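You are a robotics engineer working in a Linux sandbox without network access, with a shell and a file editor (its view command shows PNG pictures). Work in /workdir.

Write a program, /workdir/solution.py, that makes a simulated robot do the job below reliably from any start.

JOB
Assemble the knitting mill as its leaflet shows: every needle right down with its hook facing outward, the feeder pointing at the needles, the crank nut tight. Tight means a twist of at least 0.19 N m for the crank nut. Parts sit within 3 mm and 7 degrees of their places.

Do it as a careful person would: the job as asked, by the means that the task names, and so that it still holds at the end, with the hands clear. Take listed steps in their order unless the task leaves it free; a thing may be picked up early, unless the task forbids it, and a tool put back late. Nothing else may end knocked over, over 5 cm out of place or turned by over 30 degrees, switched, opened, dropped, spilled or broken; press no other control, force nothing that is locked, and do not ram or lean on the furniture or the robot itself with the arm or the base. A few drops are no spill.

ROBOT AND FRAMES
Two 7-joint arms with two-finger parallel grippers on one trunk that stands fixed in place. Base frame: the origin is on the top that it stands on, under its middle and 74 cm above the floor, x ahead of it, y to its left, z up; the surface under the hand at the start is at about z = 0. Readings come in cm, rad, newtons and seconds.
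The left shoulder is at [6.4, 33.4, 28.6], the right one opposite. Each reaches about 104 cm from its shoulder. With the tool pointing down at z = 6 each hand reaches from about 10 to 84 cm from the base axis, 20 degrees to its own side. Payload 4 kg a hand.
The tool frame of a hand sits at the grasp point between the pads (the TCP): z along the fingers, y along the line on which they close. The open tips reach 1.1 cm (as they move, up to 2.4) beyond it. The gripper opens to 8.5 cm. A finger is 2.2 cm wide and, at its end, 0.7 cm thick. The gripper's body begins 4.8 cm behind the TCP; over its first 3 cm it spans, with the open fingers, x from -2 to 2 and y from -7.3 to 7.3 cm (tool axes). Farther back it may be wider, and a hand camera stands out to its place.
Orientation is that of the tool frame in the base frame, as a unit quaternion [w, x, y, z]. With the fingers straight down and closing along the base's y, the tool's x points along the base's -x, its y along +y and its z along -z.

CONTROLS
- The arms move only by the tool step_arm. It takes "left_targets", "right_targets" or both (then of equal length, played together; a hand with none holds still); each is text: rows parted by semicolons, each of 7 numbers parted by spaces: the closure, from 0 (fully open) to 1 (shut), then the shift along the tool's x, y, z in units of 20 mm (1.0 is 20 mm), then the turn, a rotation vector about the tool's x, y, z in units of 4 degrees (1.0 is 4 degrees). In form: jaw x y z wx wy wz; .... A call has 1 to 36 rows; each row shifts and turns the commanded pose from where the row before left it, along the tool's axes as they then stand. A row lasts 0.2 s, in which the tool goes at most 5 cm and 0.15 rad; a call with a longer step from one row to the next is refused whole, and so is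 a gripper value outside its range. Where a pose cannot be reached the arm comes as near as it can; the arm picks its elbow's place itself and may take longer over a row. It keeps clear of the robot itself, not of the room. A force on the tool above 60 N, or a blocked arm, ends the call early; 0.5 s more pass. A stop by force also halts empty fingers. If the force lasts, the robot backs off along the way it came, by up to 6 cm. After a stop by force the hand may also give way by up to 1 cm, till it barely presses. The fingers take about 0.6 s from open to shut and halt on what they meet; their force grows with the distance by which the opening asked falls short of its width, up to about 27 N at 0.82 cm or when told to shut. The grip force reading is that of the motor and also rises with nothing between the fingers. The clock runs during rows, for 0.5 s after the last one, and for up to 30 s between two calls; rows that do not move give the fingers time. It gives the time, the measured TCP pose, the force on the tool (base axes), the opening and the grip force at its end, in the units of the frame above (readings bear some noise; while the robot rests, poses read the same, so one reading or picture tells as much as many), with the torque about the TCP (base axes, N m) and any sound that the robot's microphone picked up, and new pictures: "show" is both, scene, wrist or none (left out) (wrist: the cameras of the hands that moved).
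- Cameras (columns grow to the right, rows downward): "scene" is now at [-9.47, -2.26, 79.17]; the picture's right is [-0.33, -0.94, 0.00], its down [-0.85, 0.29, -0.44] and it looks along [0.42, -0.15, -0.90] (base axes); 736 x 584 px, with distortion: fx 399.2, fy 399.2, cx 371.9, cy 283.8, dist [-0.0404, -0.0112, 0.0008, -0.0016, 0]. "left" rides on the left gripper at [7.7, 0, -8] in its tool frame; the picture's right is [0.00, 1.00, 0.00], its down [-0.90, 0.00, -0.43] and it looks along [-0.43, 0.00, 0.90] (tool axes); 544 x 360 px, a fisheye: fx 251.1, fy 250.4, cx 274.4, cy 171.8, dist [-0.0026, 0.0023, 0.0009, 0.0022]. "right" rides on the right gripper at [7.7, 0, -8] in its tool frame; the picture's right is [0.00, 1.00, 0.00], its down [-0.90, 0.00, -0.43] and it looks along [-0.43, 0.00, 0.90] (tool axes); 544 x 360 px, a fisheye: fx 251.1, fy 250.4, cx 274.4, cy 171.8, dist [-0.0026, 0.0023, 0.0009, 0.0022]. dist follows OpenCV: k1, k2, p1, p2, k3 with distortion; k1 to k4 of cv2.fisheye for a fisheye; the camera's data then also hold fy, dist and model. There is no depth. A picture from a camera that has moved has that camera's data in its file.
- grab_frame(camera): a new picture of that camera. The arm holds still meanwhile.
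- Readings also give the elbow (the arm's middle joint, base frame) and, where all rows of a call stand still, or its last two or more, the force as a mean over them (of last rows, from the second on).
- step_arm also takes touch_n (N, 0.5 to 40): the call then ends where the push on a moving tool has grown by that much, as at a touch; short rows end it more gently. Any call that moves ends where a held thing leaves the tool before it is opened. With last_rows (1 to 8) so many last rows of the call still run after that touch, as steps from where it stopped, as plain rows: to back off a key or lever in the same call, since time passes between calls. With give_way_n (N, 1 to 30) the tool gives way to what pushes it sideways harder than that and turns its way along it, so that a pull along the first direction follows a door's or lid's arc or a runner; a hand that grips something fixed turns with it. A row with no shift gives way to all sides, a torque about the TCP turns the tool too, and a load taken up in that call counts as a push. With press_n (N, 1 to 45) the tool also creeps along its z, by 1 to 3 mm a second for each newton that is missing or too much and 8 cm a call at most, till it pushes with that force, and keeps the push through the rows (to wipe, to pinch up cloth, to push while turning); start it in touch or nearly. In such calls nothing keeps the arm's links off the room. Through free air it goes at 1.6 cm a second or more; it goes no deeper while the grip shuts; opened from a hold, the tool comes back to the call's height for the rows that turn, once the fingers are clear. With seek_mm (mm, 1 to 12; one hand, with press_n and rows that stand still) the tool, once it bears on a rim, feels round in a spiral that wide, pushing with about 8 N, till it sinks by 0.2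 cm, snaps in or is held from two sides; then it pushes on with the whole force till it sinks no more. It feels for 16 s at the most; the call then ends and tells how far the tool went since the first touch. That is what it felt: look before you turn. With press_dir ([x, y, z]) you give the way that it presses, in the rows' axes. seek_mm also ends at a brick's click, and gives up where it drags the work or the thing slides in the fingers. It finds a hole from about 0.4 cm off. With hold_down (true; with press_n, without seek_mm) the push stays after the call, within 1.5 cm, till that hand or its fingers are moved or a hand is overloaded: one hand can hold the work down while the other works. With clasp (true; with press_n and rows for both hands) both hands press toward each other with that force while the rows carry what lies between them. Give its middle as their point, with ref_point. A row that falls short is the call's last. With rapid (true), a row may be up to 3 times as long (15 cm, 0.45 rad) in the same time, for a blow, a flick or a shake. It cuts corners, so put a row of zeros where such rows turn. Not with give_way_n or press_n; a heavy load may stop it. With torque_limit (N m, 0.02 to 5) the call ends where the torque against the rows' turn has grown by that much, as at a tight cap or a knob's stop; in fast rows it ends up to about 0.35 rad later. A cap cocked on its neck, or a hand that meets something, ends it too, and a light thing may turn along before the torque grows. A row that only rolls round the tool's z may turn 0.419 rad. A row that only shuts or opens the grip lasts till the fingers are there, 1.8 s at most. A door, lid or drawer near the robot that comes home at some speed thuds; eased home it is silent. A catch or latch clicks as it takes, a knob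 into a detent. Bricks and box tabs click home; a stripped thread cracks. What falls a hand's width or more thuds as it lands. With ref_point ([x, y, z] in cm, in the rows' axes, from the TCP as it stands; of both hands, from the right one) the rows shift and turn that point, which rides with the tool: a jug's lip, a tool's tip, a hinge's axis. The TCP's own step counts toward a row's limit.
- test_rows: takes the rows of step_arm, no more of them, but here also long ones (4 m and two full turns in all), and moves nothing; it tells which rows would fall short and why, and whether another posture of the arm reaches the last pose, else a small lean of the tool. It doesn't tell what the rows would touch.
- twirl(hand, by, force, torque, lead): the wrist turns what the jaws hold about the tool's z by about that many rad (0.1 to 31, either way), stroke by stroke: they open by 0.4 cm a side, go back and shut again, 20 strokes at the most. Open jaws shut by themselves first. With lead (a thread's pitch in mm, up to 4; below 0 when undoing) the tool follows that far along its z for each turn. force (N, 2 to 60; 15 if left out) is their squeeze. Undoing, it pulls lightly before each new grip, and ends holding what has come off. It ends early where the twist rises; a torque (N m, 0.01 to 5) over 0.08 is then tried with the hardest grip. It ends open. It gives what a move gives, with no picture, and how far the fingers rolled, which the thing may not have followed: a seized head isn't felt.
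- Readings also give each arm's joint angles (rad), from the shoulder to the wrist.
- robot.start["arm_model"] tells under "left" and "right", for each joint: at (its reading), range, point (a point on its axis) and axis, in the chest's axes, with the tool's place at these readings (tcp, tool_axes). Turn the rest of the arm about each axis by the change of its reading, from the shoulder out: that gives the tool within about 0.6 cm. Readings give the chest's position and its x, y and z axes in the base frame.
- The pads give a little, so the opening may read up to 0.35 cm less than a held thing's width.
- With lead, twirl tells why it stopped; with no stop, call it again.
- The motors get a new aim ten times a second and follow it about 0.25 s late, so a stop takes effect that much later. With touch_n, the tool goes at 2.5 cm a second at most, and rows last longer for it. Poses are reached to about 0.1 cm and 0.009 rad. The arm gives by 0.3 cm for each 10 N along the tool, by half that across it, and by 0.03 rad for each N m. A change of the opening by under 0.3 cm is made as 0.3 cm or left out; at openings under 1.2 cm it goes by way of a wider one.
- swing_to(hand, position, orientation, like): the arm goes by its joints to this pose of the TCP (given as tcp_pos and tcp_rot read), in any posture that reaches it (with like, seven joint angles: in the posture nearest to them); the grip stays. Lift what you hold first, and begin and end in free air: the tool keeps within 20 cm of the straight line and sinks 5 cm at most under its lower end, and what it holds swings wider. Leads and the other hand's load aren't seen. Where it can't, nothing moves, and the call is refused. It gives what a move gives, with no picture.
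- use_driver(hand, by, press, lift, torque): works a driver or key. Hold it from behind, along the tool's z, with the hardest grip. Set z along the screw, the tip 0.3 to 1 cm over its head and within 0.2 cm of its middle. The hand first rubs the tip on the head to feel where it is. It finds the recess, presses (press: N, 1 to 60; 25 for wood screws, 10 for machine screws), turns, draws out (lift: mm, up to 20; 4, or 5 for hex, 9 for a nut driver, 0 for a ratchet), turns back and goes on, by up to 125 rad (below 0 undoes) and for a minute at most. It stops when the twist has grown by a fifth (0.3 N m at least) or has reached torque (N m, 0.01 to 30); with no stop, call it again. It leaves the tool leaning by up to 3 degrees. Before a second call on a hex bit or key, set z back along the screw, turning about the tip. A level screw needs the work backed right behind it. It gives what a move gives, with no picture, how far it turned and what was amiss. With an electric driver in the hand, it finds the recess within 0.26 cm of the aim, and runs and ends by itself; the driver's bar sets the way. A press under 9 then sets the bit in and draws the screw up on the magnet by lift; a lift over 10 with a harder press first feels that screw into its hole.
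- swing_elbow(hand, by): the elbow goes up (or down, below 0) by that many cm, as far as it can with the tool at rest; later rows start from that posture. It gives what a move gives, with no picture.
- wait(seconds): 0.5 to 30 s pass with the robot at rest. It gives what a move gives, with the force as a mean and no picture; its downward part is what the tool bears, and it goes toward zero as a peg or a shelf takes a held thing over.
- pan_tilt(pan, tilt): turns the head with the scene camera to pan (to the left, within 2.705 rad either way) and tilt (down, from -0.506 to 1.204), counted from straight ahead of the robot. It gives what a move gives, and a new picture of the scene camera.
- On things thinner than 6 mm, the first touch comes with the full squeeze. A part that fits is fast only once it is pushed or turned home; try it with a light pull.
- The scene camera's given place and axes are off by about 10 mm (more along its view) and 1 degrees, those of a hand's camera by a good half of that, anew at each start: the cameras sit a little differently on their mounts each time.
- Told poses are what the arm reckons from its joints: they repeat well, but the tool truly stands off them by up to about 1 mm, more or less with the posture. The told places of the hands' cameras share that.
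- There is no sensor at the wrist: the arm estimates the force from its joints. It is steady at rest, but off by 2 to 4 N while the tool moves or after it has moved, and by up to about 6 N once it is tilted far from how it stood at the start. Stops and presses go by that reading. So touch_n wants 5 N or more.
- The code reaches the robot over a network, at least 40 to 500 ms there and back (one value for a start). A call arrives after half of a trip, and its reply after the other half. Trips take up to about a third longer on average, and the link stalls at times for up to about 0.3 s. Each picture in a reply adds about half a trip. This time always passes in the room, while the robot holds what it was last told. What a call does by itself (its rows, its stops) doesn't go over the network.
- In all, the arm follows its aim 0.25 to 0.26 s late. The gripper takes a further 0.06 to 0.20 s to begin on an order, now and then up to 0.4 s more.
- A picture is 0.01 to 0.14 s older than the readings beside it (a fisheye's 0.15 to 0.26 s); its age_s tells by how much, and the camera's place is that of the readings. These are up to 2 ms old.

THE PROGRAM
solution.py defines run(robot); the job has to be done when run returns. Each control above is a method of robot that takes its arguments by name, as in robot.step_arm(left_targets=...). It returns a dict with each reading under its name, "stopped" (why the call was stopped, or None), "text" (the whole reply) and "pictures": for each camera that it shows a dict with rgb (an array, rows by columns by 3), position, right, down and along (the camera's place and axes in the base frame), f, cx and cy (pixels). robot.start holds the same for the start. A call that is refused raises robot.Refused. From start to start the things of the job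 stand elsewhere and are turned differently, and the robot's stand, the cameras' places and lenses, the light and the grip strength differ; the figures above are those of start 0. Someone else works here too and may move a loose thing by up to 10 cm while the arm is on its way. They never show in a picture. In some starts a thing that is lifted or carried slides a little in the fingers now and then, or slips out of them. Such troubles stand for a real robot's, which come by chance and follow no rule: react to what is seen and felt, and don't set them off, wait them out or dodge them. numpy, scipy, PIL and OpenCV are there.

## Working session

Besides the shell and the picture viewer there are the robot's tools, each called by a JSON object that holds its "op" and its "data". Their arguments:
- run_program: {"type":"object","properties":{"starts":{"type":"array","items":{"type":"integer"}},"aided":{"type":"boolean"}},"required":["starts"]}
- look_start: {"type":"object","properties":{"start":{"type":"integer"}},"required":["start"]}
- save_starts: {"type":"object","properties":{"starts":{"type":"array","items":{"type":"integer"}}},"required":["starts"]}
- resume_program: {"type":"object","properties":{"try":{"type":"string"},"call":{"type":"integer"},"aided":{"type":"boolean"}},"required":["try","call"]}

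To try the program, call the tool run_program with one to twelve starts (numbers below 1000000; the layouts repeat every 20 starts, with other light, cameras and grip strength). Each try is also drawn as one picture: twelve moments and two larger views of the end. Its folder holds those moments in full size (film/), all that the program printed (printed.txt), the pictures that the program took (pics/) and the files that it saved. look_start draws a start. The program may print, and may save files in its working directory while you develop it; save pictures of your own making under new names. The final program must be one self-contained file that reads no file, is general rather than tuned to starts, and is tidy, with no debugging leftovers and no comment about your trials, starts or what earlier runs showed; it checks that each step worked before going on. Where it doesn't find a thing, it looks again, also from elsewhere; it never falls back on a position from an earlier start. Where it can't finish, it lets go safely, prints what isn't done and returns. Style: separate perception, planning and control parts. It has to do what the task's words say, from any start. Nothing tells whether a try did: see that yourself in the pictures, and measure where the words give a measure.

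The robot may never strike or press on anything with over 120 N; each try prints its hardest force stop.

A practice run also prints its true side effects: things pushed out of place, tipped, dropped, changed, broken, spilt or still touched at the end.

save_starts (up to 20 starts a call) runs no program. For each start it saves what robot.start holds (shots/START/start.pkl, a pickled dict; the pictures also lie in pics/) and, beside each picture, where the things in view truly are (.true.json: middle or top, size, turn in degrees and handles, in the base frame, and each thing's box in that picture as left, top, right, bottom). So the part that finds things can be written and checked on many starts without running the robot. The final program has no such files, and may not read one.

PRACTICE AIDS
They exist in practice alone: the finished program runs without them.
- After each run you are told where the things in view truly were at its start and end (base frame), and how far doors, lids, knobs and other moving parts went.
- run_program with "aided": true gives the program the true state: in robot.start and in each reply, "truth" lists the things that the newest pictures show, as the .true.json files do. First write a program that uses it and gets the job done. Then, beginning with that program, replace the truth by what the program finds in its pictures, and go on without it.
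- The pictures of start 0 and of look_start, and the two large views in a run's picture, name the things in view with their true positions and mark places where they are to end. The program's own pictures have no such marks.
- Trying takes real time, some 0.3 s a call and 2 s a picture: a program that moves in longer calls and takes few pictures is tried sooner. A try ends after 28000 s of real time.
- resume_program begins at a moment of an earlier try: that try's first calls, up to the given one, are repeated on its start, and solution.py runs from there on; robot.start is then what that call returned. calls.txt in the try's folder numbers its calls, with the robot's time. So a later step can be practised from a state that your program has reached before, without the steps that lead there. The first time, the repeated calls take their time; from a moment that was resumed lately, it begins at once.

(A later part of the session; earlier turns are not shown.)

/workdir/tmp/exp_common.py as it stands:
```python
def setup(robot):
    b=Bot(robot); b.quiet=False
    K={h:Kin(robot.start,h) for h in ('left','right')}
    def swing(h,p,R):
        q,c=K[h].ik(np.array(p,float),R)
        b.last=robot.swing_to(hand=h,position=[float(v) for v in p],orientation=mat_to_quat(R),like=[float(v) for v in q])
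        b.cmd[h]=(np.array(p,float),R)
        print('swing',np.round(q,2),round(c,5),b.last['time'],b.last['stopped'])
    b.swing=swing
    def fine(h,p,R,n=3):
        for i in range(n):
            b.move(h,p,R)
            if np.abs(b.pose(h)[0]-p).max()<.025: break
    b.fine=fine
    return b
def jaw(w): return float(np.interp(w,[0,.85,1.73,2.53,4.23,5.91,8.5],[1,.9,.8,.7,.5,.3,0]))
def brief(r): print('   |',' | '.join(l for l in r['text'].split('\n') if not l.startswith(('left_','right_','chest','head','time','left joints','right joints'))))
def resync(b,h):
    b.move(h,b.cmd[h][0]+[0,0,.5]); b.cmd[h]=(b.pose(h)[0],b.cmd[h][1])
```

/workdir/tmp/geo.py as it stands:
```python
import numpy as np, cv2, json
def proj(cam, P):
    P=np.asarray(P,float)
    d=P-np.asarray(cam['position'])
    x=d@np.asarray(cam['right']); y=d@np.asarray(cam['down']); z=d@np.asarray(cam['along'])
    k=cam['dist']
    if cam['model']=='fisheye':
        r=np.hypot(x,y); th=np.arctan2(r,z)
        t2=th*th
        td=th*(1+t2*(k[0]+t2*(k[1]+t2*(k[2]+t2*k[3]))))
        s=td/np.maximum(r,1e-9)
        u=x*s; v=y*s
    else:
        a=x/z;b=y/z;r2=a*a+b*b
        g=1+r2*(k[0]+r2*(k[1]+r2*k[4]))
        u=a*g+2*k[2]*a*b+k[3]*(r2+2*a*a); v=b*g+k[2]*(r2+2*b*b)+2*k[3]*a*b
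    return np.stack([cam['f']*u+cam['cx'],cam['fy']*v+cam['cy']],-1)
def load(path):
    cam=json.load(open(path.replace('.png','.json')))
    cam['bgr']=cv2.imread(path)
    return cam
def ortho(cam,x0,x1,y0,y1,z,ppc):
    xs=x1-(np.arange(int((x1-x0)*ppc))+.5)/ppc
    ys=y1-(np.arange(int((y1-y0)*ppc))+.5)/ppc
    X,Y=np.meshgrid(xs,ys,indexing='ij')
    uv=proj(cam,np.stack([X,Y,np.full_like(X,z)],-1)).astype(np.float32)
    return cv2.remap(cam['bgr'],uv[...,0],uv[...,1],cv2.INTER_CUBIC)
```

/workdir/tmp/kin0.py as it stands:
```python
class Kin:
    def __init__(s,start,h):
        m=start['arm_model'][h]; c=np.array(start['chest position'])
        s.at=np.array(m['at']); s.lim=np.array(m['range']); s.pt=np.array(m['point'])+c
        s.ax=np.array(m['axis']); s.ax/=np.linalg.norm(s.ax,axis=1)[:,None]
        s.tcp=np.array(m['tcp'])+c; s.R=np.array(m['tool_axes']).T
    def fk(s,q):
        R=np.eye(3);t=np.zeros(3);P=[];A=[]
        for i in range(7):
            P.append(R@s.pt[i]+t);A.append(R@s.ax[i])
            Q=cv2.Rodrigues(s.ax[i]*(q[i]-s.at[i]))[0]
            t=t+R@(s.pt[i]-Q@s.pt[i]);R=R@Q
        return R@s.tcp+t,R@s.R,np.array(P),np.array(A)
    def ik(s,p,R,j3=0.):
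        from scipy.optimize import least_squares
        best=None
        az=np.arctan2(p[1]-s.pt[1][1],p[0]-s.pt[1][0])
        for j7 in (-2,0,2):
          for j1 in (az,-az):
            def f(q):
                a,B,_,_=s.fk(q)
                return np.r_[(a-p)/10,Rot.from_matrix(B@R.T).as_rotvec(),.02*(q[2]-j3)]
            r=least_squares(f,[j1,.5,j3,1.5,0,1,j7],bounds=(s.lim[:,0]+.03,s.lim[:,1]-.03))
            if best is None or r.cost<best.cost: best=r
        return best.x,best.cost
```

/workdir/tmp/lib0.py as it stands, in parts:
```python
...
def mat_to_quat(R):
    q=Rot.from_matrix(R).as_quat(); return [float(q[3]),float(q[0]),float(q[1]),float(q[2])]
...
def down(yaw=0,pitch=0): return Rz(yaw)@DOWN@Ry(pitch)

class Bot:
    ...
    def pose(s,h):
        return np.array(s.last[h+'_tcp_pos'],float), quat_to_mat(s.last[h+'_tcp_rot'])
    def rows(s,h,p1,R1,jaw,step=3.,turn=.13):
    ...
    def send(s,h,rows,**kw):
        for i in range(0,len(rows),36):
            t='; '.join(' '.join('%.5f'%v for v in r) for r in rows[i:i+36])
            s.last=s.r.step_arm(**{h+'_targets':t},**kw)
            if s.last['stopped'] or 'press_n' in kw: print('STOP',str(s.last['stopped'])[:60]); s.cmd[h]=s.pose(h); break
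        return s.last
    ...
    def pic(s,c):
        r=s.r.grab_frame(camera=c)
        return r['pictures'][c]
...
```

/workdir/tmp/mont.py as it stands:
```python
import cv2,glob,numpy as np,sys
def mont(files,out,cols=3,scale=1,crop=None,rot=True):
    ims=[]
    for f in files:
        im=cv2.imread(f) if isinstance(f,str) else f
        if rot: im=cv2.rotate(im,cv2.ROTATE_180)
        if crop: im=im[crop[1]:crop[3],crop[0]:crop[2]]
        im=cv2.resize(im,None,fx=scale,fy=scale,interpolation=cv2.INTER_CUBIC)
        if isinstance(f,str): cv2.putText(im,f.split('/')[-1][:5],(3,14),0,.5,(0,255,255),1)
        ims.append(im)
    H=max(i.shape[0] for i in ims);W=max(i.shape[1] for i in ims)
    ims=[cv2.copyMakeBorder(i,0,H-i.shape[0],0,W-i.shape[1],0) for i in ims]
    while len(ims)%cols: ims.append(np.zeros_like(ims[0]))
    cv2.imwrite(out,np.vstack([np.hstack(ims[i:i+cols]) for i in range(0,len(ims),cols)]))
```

```bash
cd /workdir && cat tmp/lib0.py tmp/kin0.py tmp/exp_common.py > solution.py && cat >> solution.py <<'E'
def run(robot):
    b=Bot(robot); h='right'; R=down(-90); A=np.array
    b.jaw[h]=1
    t=A([32.03+.0,3.69-4.8+.03,0])
    b.cmd[h]=(A([32.11,-1.11,19.4]),R)
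    def go(p,**k): return b.send(h,b.rows(h,A(p,float),R,b.jaw[h],step=k.pop('step',3)),**k)
    def st(tag):
        r=b.last; print(tag,r['time'],np.round(b.pose(h)[0]-t,2).tolist(),r['right_force'],r['right_opening'])
    def seek(mm,n=10):
        r=b.send(h,[[1,0,0,0,0,0,0]]*2,press_n=n,seek_mm=mm); st('  seek'); print('   ',[l[-90:] for l in r['text'].split('\n') if 'first touch' in l or 'stopp' in l])
    def regrasp():
        go(b.cmd[h][0]*[1,1,0]+[0,0,15.0],step=.5,touch_n=8); st('  bottom')
        b.jaw[h]=jaw(1.4); b.send(h,[[b.jaw[h],0,0,0,0,0,0]])
        t0=time.time(); b.last=robot.swing_to(hand=h,position=[*map(float,t[:2]),15.4],orientation=mat_to_quat(R),like=b.last['right_joint angles']); b.cmd[h]=(t+[0,0,15.4],R); st('  swung')
        b.jaw[h]=1; b.send(h,[[1,0,0,0,0,0,0]])
        go(t+[0,0,19.3])
    for mode,d in (('t',[0,0]),('t',[.12,0]),('t',[0,.12]),('t',[0,-.12]),('t',[-.12,.1]),('s',[.2,0]),('s',[0,.2]),('s',[-.15,-.2])):
        go(t+[*d,19.3]); st(f'{mode}{d}')
        if mode=='t':
            r=go(t+[*d,17.9],step=.2,touch_n=12); st('  touch')
        if mode=='s' or b.pose(h)[0][2]>18.2:
            seek(3)
        if b.pose(h)[0][2]>18.2:
            b.pic(h); go(b.cmd[h][0]+[0,0,.6]); b.cmd[h]=(b.pose(h)[0],R); go(t+[0,0,19.3]); seek(4)
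            if b.pose(h)[0][2]>18.2: b.pic(h); return
        regrasp()
E
```

```text
(no output)
```

{"op": "resume_program", "data": {"try": "008_start2", "call": 38}}

```text
start 2: the program ran to its end; ended at 251 s after 63 calls; force stops 0; side effects: none; picture: runs/009_start2/film.png
truly, at the start (base frame, cm): cam ring middle [41.5, 25.1, 2.4], turned -90.0 degrees; needle cylinder middle [21.1, 29.2, 3.9], turned 61.0 degrees; mill needle middle [21.5, -19.9, 5.0], turned -90.0 degrees; mill needle middle [21.5, -24.9, 5.0], turned -90.0 degrees; mill needle middle [21.5, -29.9, 5.0], turned -90.0 degrees; mill needle middle [26.0, -19.9, 5.0], turned -90.0 degrees; mill needle middle [26.0, -24.9, 5.0], turned -90.0 degrees; mill needle middle [26.0, -29.9, 5.0], turned -90.0 degrees; mill needle middle [30.5, -19.9, 5.0], turned -90.0 degrees; mill needle middle [30.5, -24.9, 5.0], turned -90.0 degrees; mill needle middle [30.5, -29.9, 5.0], turned -90.0 degrees; mill needle middle [35.0, -19.9, 5.0], turned -90.0 degrees; mill needle middle [35.0, -24.9, 5.0], turned -90.0 degrees; mill needle middle [35.0, -29.9, 5.0], turned -90.0 degrees; feeder mast middle [46.0, 6.6, 6.0], turned -90.0 degrees; yarn feeder middle [46.0, -1.4, 1.7], turned -90.0 degrees
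truly, at the end (base frame, cm): cam ring middle [42.5, 32.6, 2.4], turned -90.0 degrees; needle cylinder middle [31.9, 3.6, 7.7], turned 90.0 degrees; mill needle middle [21.5, -19.9, 5.0], turned -90.0 degrees; mill needle middle [21.5, -24.9, 5.0], turned -90.0 degrees; mill needle middle [21.5, -29.9, 5.0], turned -90.0 degrees; mill needle middle [26.0, -19.9, 5.0], turned -90.0 degrees; mill needle middle [26.0, -24.9, 5.0], turned -90.0 degrees; mill needle middle [26.0, -29.9, 5.0], turned -90.0 degrees; mill needle middle [30.5, -19.9, 5.0], turned -90.0 degrees; mill needle middle [30.5, -24.9, 5.0], turned -90.0 degrees; mill needle middle [30.5, -29.9, 5.0], turned -90.0 degrees; mill needle middle [40.9, -5.2, 3.6], turned -102.0 degrees; mill needle middle [35.0, -24.9, 5.0], turned -90.0 degrees; mill needle middle [35.0, -29.9, 5.0], turned -90.0 degrees; feeder mast middle [46.0, 6.6, 6.0], turned -90.0 degrees; yarn feeder middle [46.0, -1.4, 1.7], turned -90.0 degrees
.11, 19.34] [-0.9, -1.1, 1.1] 0.6
STOP stopped in row 8 (right hand): the force on the tool changed
  touch 105.3 [0.04, 0.11, 18.79] [-1.3, -0.8, 0.6] 0.6
STOP stopped in row 2 (right hand): it sank and bears again, or i
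  seek 109.5 [-0.01, 0.16, 15.4] [-0.4, -0.4, 1.4] 0.6
    ['the right tool went since the first touch: [-0.07, 0.02, -3.38]', 'ank and bears again, or is held from two sides; the commanded pose is now the measured one']
STOP stopped in row 1 (right hand): the force on the tool changed
  bottom 110.7 [-0.01, 0.16, 15.4] [-0.5, 0.0, 1.1] 0.6
  swung 113.2 [-0.02, 0.03, 15.41] [-0.8, 0.1, 0.2] 1.4
t[0, -0.12] 116.4 [-0.03, -0.1, 19.27] [-1.3, -0.6, 0.3] 0.6
STOP stopped in row 7 (right hand): the force on the tool changed
  touch 118.5 [-0.02, -0.14, 18.9] [-0.8, -0.3, 2.0] 0.6
STOP None
  seek 135.7 [0.01, 0.18, 18.75] [-2.0, 0.2, 8.2] 0.6
    ['the right tool went since the first touch: [0.04, 0.31, -0.17]']
STOP stopped in row 2 (right hand): it sank and bears again, or i
  seek 152.7 [0.46, -0.87, 12.99] [-0.6, -0.9, 1.1] 0.6
    ['the right tool went since the first touch: [0.52, -0.85, -5.76]', 'ank and bears again, or is held from two sides; the commanded pose is now the measured one']
  bottom 154.4 [0.5, -0.87, 14.95] [-2.1, -0.6, -1.3] 0.6
  swung 156.4 [-0.01, -0.01, 15.37] [-1.1, -0.1, -0.3] 1.4
t[-0.12, 0.1] 159.4 [-0.17, 0.13, 19.26] [-0.5, 0.3, -0.2] 0.0
  touch 161.6 [-0.12, 0.08, 17.83] [-0.9, 0.5, 1.5] 0.0
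  bottom 163.5 [-0.12, 0.1, 14.92] [-0.2, 1.0, 1.9] 0.0
  swung 165.5 [-0.02, -0.05, 15.4] [-0.6, 1.3, 0.2] 1.4
s[0.2, 0] 168.6 [0.2, 0.02, 19.34] [-1.2, 0.8, 0.2] 0.0
STOP None
  seek 189.8 [0.05, -0.44, 12.88] [3.0, 1.2, 9.1] 0.0
    ['the right tool went since the first touch: [-0.16, -0.45, 0.0]']
  bottom 191.4 [-0.25, -0.49, 14.53] [-0.7, 0.1, -0.6] 0.0
  swung 193.5 [-0.01, 0.04, 15.46] [-1.4, -0.1, -0.6] 1.4
s[0, 0.2] 196.5 [0.04, 0.18, 19.3] [-0.5, -0.1, -0.1] 0.0
STOP None
  seek 217.6 [0.03, 0.05, 12.89] [2.8, -0.2, 8.3] 0.0
    ['the right tool went since the first touch: [-0.01, -0.11, 0.0]']
  bottom 219.2 [-0.27, -0.01, 14.59] [-0.4, 0.6, 0.0] 0.0
  swung 221.2 [0.01, -0.01, 15.4] [-1.0, 0.7, 0.7] 1.4
s[-0.15, -0.2] 224.2 [-0.14, -0.19, 19.3] [-0.6, 1.6, 0.3] 0.0
STOP None
  seek 245.3 [-0.06, -0.6, 12.89] [3.4, 2.2, 8.9] 0.0
    ['the right tool went since the first touch: [0.05, -0.44, 0.0]']
  bottom 246.9 [-0.31, -0.65, 14.48] [-0.7, 1.1, -0.1] 0.0
  swung 248.9 [0.0, 0.05, 15.42] [-0.7, 1.2, 0.3] 1.4
```

```bash
cd /workdir && cat runs/009_start2/printed.txt | cut -c1-200 | head -32; ls runs/009_start2/pics; python3 - <<'E'
import sys,glob,json; sys.path.insert(0,'tmp')
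from mont import mont
import cv2
f=sorted(glob.glob('runs/009_start2/pics/*right.png'))
ims=[cv2.imread(x)[100:280,190:370] for x in f]
ims+= [cv2.imread('runs/008_start2/pics/049_right.png')[100:280,190:370]]
mont(ims,'tmp/v004.png',3,3,rot=False)
E
```

```text
t[0, 0] 80.9 [0.02, 0.01, 19.19] [-0.4, 0.6, 1.9] 0.6
  touch 83.2 [0.02, -0.0, 17.81] [-0.9, 0.8, 1.0] 0.6
STOP stopped in row 6 (right hand): the force on the tool changed
  bottom 85.4 [0.06, 0.04, 15.32] [-1.3, -0.5, 3.0] 0.6
  swung 87.3 [0.02, -0.03, 15.42] [-1.8, -0.5, 2.4] 1.4
t[0.12, 0] 90.3 [0.13, -0.02, 19.3] [-0.5, -0.9, -0.8] 0.6
STOP stopped in row 7 (right hand): the force on the tool changed
  touch 92.5 [0.13, 0.06, 18.78] [-0.8, -0.7, 0.1] 0.6
STOP stopped in row 2 (right hand): it sank and bears again, or i
  seek 96.7 [0.12, 0.06, 15.4] [-0.1, -0.4, 0.8] 0.6
    ['the right tool went since the first touch: [-0.02, 0.0, -3.37]', 'ank and bears again, or is held from two sides; the commanded pose is now the measured one']
STOP stopped in row 1 (right hand): the force on the tool changed
  bottom 98.0 [0.09, 0.02, 15.4] [-0.4, -0.4, -0.4] 0.6
  swung 100.0 [-0.02, 0.02, 15.43] [-0.7, -0.8, -0.3] 1.4
t[0, 0.12] 103.2 [-0.01, 0.11, 19.34] [-0.9, -1.1, 1.1] 0.6
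STOP stopped in row 8 (right hand): the force on the tool changed
  touch 105.3 [0.04, 0.11, 18.79] [-1.3, -0.8, 0.6] 0.6
STOP stopped in row 2 (right hand): it sank and bears again, or i
  seek 109.5 [-0.01, 0.16, 15.4] [-0.4, -0.4, 1.4] 0.6
    ['the right tool went since the first touch: [-0.07, 0.02, -3.38]', 'ank and bears again, or is held from two sides; the commanded pose is now the measured one']
STOP stopped in row 1 (right hand): the force on the tool changed
  bottom 110.7 [-0.01, 0.16, 15.4] [-0.5, 0.0, 1.1] 0.6
  swung 113.2 [-0.02, 0.03, 15.41] [-0.8, 0.1, 0.2] 1.4
t[0, -0.12] 116.4 [-0.03, -0.1, 19.27] [-1.3, -0.6, 0.3] 0.6
STOP stopped in row 7 (right hand): the force on the tool changed
  touch 118.5 [-0.02, -0.14, 18.9] [-0.8, -0.3, 2.0] 0.6
STOP None
  seek 135.7 [0.01, 0.18, 18.75] [-2.0, 0.2, 8.2] 0.6
    ['the right tool went since the first touch: [0.04, 0.31, -0.17]']
STOP stopped in row 2 (right hand): it sank and bears again, or i
  seek 152.7 [0.46, -0.87, 12.99] [-0.6, -0.9, 1.1] 0.6
    ['the right tool went since the first touch: [0.52, -0.85, -5.76]', 'ank and bears again, or is held from two sides; the commanded pose is now the measured one']
085_right.json
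085_right.png
```

View /workdir/tmp/v004.png

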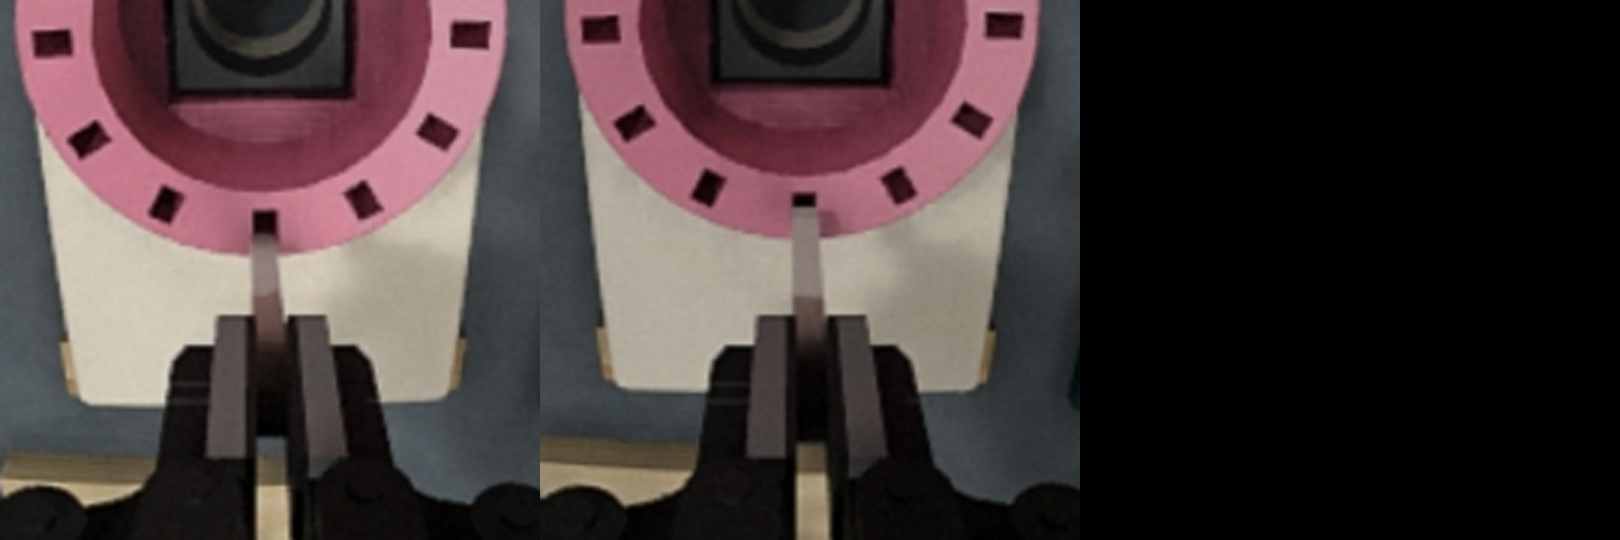

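```bash
cd /workdir
python3 - <<'E'
import json,pickle,numpy as np
for s in range(20):
    T={}
    for c in ('scene','left','right'):
        for t in json.load(open(f'shots/{s}/pics/000_{c}.true.json'))['things']: T.setdefault(t['name'],t)
    st=pickle.load(open(f'shots/{s}/start.pkl','rb'))
    m=T['feeder mast']['centre']; f=T.get('yarn feeder'); r=T['cam ring']; c=T.get('needle cylinder')
    print(s,'disc',round(m[0]-13.9,1),round(m[1]-3,1),'| ring',r['centre'][:2],'cyl',c and c['centre'],c and c['yaw'],'feeder',f and f['centre'][:2],f and f['yaw'],'L',np.round(st['left_tcp_pos']),'R',np.round(st['right_tcp_pos']))
E
```

```text
0 disc 32.1 -11.4 | ring [42.1, 17.2] cyl [15.6, 12.1, 3.7] 112.0 feeder [43.9, -19.3] -153.0 L [46. -5. 37.] R [ 45. -54.  27.]
1 disc 27.1 3.6 | ring [38.1, 34.7] cyl [19.0, 32.3, 3.9] -17.0 feeder [41.0, -1.4] -90.0 L [45.  9. 28.] R [ 43. -33.  29.]
2 disc 32.1 3.6 | ring [41.5, 25.1] cyl [21.1, 29.2, 3.9] 61.0 feeder [46.0, -1.4] -90.0 L [54.  9. 27.] R [ 46. -37.  28.]
3 disc 32.1 3.6 | ring [41.5, 25.1] cyl [25.7, 23.2, 3.9] 165.0 feeder [49.7, 4.5] -94.0 L [54.  6. 30.] R [ 37. -27.  36.]
4 disc 27.1 3.6 | ring [36.5, 25.1] cyl [19.4, 29.5, 3.9] 89.0 feeder [41.0, -1.4] -90.0 L [54.  1. 30.] R [ 45. -43.  32.]
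5 disc 32.1 18.6 | ring [41.5, 40.1] cyl [18.3, 45.0, 3.9] 29.0 feeder [46.0, 13.6] -90.0 L [55. 37. 27.] R [ 45. -10.  26.]
6 disc 32.1 8.6 | ring [39.9, 35.6] cyl [20.8, 29.2, 3.9] 144.0 feeder [46.0, 3.6] -90.0 L [44. 14. 26.] R [ 47. -27.  32.]
7 disc 32.1 -6.4 | ring [46.4, 23.0] cyl [24.0, 23.7, 3.9] 77.0 feeder [48.2, -9.0] 161.0 L [46. -1. 37.] R [ 49. -57.  26.]
8 disc 32.1 8.6 | ring [41.5, 30.1] cyl [23.1, 33.4, 3.9] 68.0 feeder [46.0, 3.5] -90.0 L [43. 16. 29.] R [ 41. -21.  34.]
9 disc 32.1 -11.4 | ring [37.8, 18.4] cyl [15.6, 10.7, 3.7] 143.0 feeder [48.1, -14.1] 176.0 L [46. -4. 37.] R [ 39. -55.  30.]
10 disc 32.1 8.6 | ring [38.7, 29.1] cyl [21.0, 35.4, 3.9] 50.0 feeder [46.0, 3.6] -90.0 L [44. 14. 29.] R [ 49. -23.  28.]
11 disc 32.1 -11.4 | ring [48.2, 17.2] cyl [19.0, 12.8, 3.9] -45.0 feeder [46.0, -16.4] -90.0 L [46. -3. 36.] R [ 41. -47.  34.]
12 disc 32.1 -1.4 | ring [38.4, 24.1] cyl [16.2, 19.9, 3.8] -121.0 feeder [46.0, -6.4] -90.0 L [54.  3. 30.] R [ 52. -47.  30.]
13 disc 27.1 3.6 | ring [36.9, 32.9] cyl [20.2, 29.9, 3.9] -96.0 feeder [40.0, -3.2] -105.0 L [54.  9. 29.] R [ 45. -44.  32.]
14 disc 32.1 -1.4 | ring [42.4, 27.4] cyl [22.0, 28.6, 3.9] 55.0 feeder [46.0, -6.4] -90.0 L [46.  3. 37.] R [ 45. -43.  29.]
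15 disc 32.1 -1.4 | ring [44.4, 27.4] cyl [17.7, 20.9, 3.9] -84.0 feeder [45.2, -7.9] 85.0 L [54.  4. 30.] R [ 42. -35.  30.]
16 disc 32.1 -6.4 | ring [41.0, 24.5] cyl [19.3, 18.3, 3.9] -174.0 feeder [46.0, -11.4] -90.0 L [46. -3. 37.] R [ 36. -50.  37.]
17 disc 32.1 3.6 | ring [39.7, 26.2] cyl [24.3, 29.2, 3.9] 71.0 feeder [45.5, -2.3] 151.0 L [46.  1. 37.] R [ 53. -45.  30.]
18 disc 27.1 3.6 | ring [37.3, 28.2] cyl [21.5, 27.4, 3.9] -77.0 feeder [41.0, -1.4] -90.0 L [38.  2. 27.] R [ 45. -41.  30.]
19 disc 32.1 -1.4 | ring [41.8, 26.0] cyl [20.5, 28.6, 3.9] -150.0 feeder [46.0, -6.4] -90.0 L [46.  1. 37.] R [ 42. -46.  27.]
```

```bash
cd /workdir && python3 - <<'E'
import sys,pickle,numpy as np; sys.path.insert(0,'tmp')
from mont import mont
import cv2
ims=[]
for s in (1,5,7,10,12,18):
    im=cv2.imread(f'shots/{s}/pics/000_scene.png'); cv2.putText(im,str(s),(10,40),0,1.4,(0,255,255),3); ims.append(cv2.resize(im,None,fx=.7,fy=.7,interpolation=cv2.INTER_AREA))
mont(ims,'tmp/v005.png',3,1,rot=False)
for s in range(20):
    st=pickle.load(open(f'shots/{s}/start.pkl','rb'))
    print(s,np.round(st['left_joint angles'],1),np.round(st['right_joint angles'],1),np.round(st['right_elbow']),st['head pan, tilt'], st['left_opening'])
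E
```

```text
0 [ 0.8  0.6  0.1  0.8 -0.   1.7  2.4] [-0.1  0.4  0.6  1.6 -0.2  1.3 -2.4] [ 22. -35.  68.] [-0.333, 1.11] 8.51
1 [ 0.2  0.4 -0.5  1.4  0.2  1.3  2.4] [-2.2 -0.8 -1.3  1.7 -0.8  1.7 -2.2] [24. -8. 57.] [0.098, 1.086] 8.5
2 [ 0.2  0.6 -0.5  1.2  0.3  1.4  2.5] [ 0.7  0.4  1.1  1.7 -0.3  1.3 -2.7] [ 19. -24.  67.] [0.033, 1.086] 8.51
3 [ 0.3  0.6 -0.4  1.   0.2  1.5  2.5] [ 2.1 -0.5  1.3  1.7  0.5  1.6  2.3] [ 16. -50.  66.] [0.079, 1.026] 8.53
4 [ 0.5  0.7 -0.3  0.9  0.2  1.6  2.5] [ 0.5  0.3  1.1  1.6 -0.3  1.4 -2.5] [ 19. -26.  68.] [0.103, 1.115] 8.53
5 [ 0.5  0.6  1.   1.4 -0.5  1.4 -2.6] [ 0.2  0.4 -0.5  1.5  0.2  1.2  2.4] [ 23. -31.  67.] [0.38, 0.946] 8.53
6 [-0.   0.4 -0.7  1.6  0.2  1.2  2.4] [-0.6  0.5 -1.1  1.5  0.4  1.5  2.6] [ 21. -44.  66.] [0.054, 1.122] 8.53
7 [ 0.6  0.5 -0.2  0.9  0.1  1.7  2.4] [-0.2  0.5  0.5  1.4 -0.3  1.3 -2.4] [ 26. -37.  65.] [-0.176, 1.101] 8.52
8 [-0.1  0.3 -0.7  1.6  0.2  1.3  2.5] [-0.5  0.3 -1.2  1.6  0.3  1.4  2.5] [ 16. -40.  69.] [0.105, 1.129] 8.53
9 [ 0.7  0.6 -0.2  0.8  0.1  1.7  2.3] [-0.2  0.2  0.5  1.6 -0.1  1.3 -2.4] [ 16. -35.  69.] [-0.148, 1.124] 8.51
10 [-0.1  0.4 -0.8  1.5  0.3  1.3  2.4] [-0.4  0.6 -1.1  1.5  0.5  1.4  2.5] [ 25. -43.  65.] [0.351, 1.072] 8.5
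11 [ 0.8  0.6  0.1  0.9 -0.1  1.7  2.4] [ 0.3  0.2  0.9  1.6 -0.2  1.4 -2.6] [ 15. -31.  70.] [-0.176, 1.107] 8.51
12 [ 0.4  0.7 -0.3  1.   0.2  1.5  2.5] [ 0.3  0.5  1.   1.4 -0.4  1.5 -2.5] [ 27. -28.  65.] [-0.084, 1.126] 8.53
13 [ 0.2  0.6 -0.5  1.1  0.3  1.5  2.5] [ 0.4  0.3  1.   1.6 -0.3  1.4 -2.6] [ 18. -28.  69.] [-0.056, 1.199] 8.52
14 [ 0.6  0.5 -0.1  1.1  0.   1.6  2.5] [ 0.4  0.3  0.9  1.6 -0.3  1.3 -2.6] [ 19. -28.  68.] [-0.068, 1.1] 8.53
15 [ 0.4  0.7 -0.3  1.   0.2  1.5  2.5] [ 2.1 -0.7  1.3  1.7  0.7  1.6  2.4] [ 19. -57.  61.] [0.066, 1.173] 8.52
16 [ 0.6  0.6 -0.2  0.9  0.1  1.7  2.3] [-0.2  0.1  0.4  1.6 -0.   1.5 -2.6] [  9. -34.  71.] [0.017, 1.051] 8.52
17 [ 0.7  0.5 -0.   1.   0.   1.6  2.5] [ 0.3  0.5  1.   1.4 -0.4  1.5 -2.5] [ 28. -27.  64.] [0.106, 1.065] 8.51
18 [ 0.7  0.4 -0.1  1.6  0.   1.2  2.4] [ 0.5  0.3  1.   1.6 -0.3  1.3 -2.6] [ 18. -27.  68.] [0.054, 1.079] 8.51
19 [ 0.7  0.5 -0.   1.   0.   1.7  2.5] [ 0.4  0.3  1.   1.7 -0.3  1.2 -2.5] [ 19. -28.  68.] [-0.017, 1.096] 8.51
```

View /workdir/tmp/v005.png

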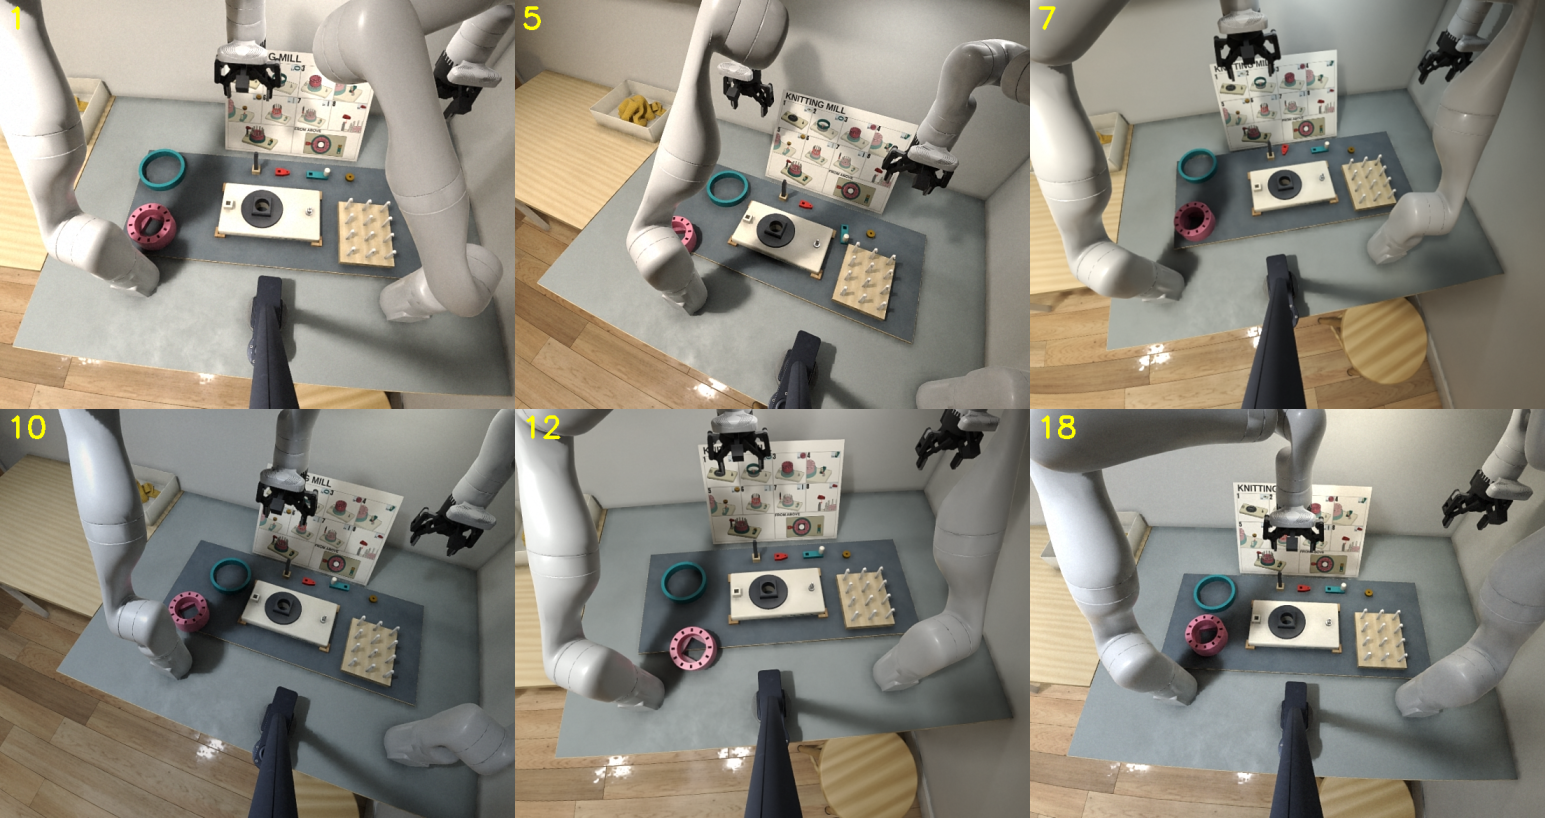

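```bash
cd /workdir && python3 - <<'E'
import sys,pickle,numpy as np; sys.path.insert(0,'tmp')
from mont import mont
from geo import *
ims=[]
for s,(dx,dy) in ((5,(32.1,18.6)),(12,(32.1,-1.4))):
    c=load(f'shots/{s}/pics/000_scene.png')
    x0,x1,y0,y1=dx-50,dx+45,dy-75,dy+60
    im=ortho(c,x0,x1,y0,y1,0,6)
    for x in range(-50,45,10):
        v=int((x1-dx-x)*6); cv2.line(im,(0,v),(im.shape[1],v),(0,255,255),1); cv2.putText(im,str(x),(2,v-2),0,.4,(0,0,255),1)
    for y in range(-70,60,10):
        u=int((y1-dy-y)*6); cv2.line(im,(u,0),(u,im.shape[0]),(0,255,255),1); cv2.putText(im,str(y),(u+2,12),0,.4,(0,0,255),1)
    ims.append(im)
mont(ims,'tmp/v006.png',2,1,rot=False)
E
```

```text
(no output)
```

View /workdir/tmp/v006.png

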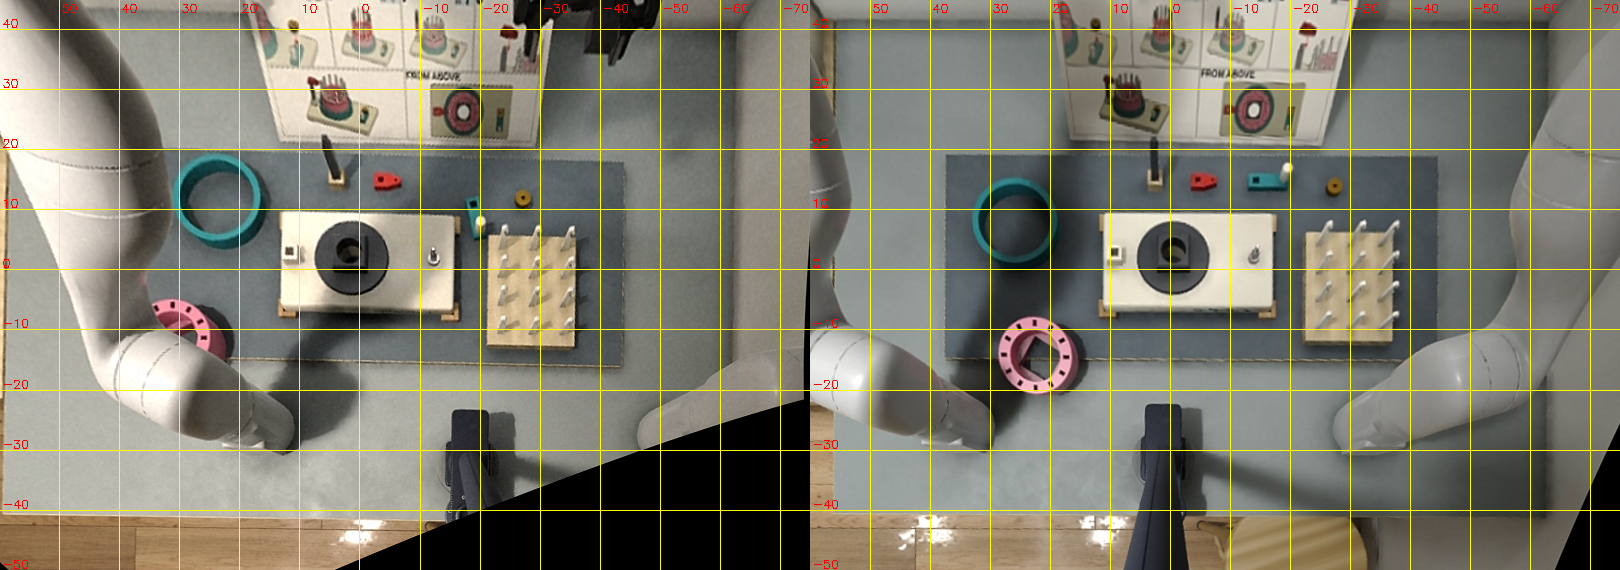

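```bash
cd /workdir
python3 - <<'E'
import sys,json,numpy as np; sys.path.insert(0,'tmp')
from geo import *
import collections
S=collections.defaultdict(list)
for s in range(20):
    T={}
    for t in json.load(open(f'shots/{s}/pics/000_scene.true.json'))['things']: T.setdefault(t['name'],t)
    m=T['feeder mast']['centre']; d=np.array([m[0]-13.9,m[1]-3,0])
    for cam in ('scene','left','right'):
        c=load(f'shots/{s}/pics/000_{cam}.png'); hsv=cv2.cvtColor(cv2.blur(c['bgr'],(2,2)).astype(np.float32)/255,cv2.COLOR_BGR2HSV)
        def near(name,P,hue,r=9):
            P=np.array(P,float)
            if (P-c['position'])@c['along']<5: return
            u,v=proj(c,P).round().astype(int)
            if not(r<u<hsv.shape[1]-r and r<v<hsv.shape[0]-r): return
            p=hsv[v-r:v+r+1,u-r:u+r+1].reshape(-1,3)
            if hue is not None:
                dh=(p[:,0]-hue+180)%360-180; k=(abs(dh)<22)&(p[:,1]>.3)&(p[:,2]>.12)
                if k.sum()<25: return
                p=p[k]; p[:,0]=hue+dh[k]; p=p[p[:,1]>=np.percentile(p[:,1],50)] if name in('red','brass') else p
            elif np.median(p[:,2])<.15: return
            S[name].append(np.median(p,0))
        r=T['cam ring']['centre']; near('teal',[r[0],r[1]-6.3,3.5],185)
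        if 'needle cylinder' in T: r=T['needle cylinder']['centre']; near('pink',[r[0],r[1]-4.8,6.7],340)
        near('red',T['yarn feeder']['centre'],0)
        near('brass',d+[13.7,-26.4,2],42)
        near('wood',d+[-3.8,-26,3.1],38)
        near('cream',d+[4,-9,4.3],None,3)
        near('mat',d+[-11,-5,1.1],None,3)
        near('table',d+[-20,-12,0],None,3)
np.set_printoptions(precision=2,suppress=True)
for k,v in S.items():
    v=np.array(v); print(k,len(v),*np.percentile(v,[0,10,50,90,100],axis=0).T)
E
```

```text
teal 46 [174.37 180.   183.7  186.69 188.11] [0.41 0.53 0.58 0.67 0.73] [0.15 0.2  0.26 0.43 0.47]
pink 23 [340.   342.88 348.39 351.59 352.  ] [0.32 0.35 0.45 0.49 0.5 ] [0.28 0.39 0.47 0.65 0.85]
red 60 [0.   1.55 2.71 3.5  4.91] [0.52 0.57 0.73 0.77 0.82] [0.33 0.5  0.63 0.78 0.95]
brass 46 [38.23 39.4  41.12 51.82 57.58] [0.37 0.54 0.77 0.81 0.84] [0.23 0.29 0.46 0.95 1.  ]
wood 15 [36.56 36.86 40.33 42.16 45.31] [0.3  0.31 0.32 0.33 0.36] [0.58 0.6  0.68 0.85 0.9 ]
cream 54 [  0.    35.2   47.79  70.   180.  ] [0.   0.04 0.1  0.15 0.19] [0.45 0.76 0.92 1.   1.  ]
mat 26 [144.   183.   199.82 207.45 210.  ] [0.06 0.06 0.11 0.18 0.22] [0.25 0.33 0.41 0.53 0.61]
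table 20 [ 60.    70.8  147.   193.96 196.36] [0.02 0.04 0.05 0.07 0.1 ] [0.51 0.51 0.6  0.72 0.75]
```

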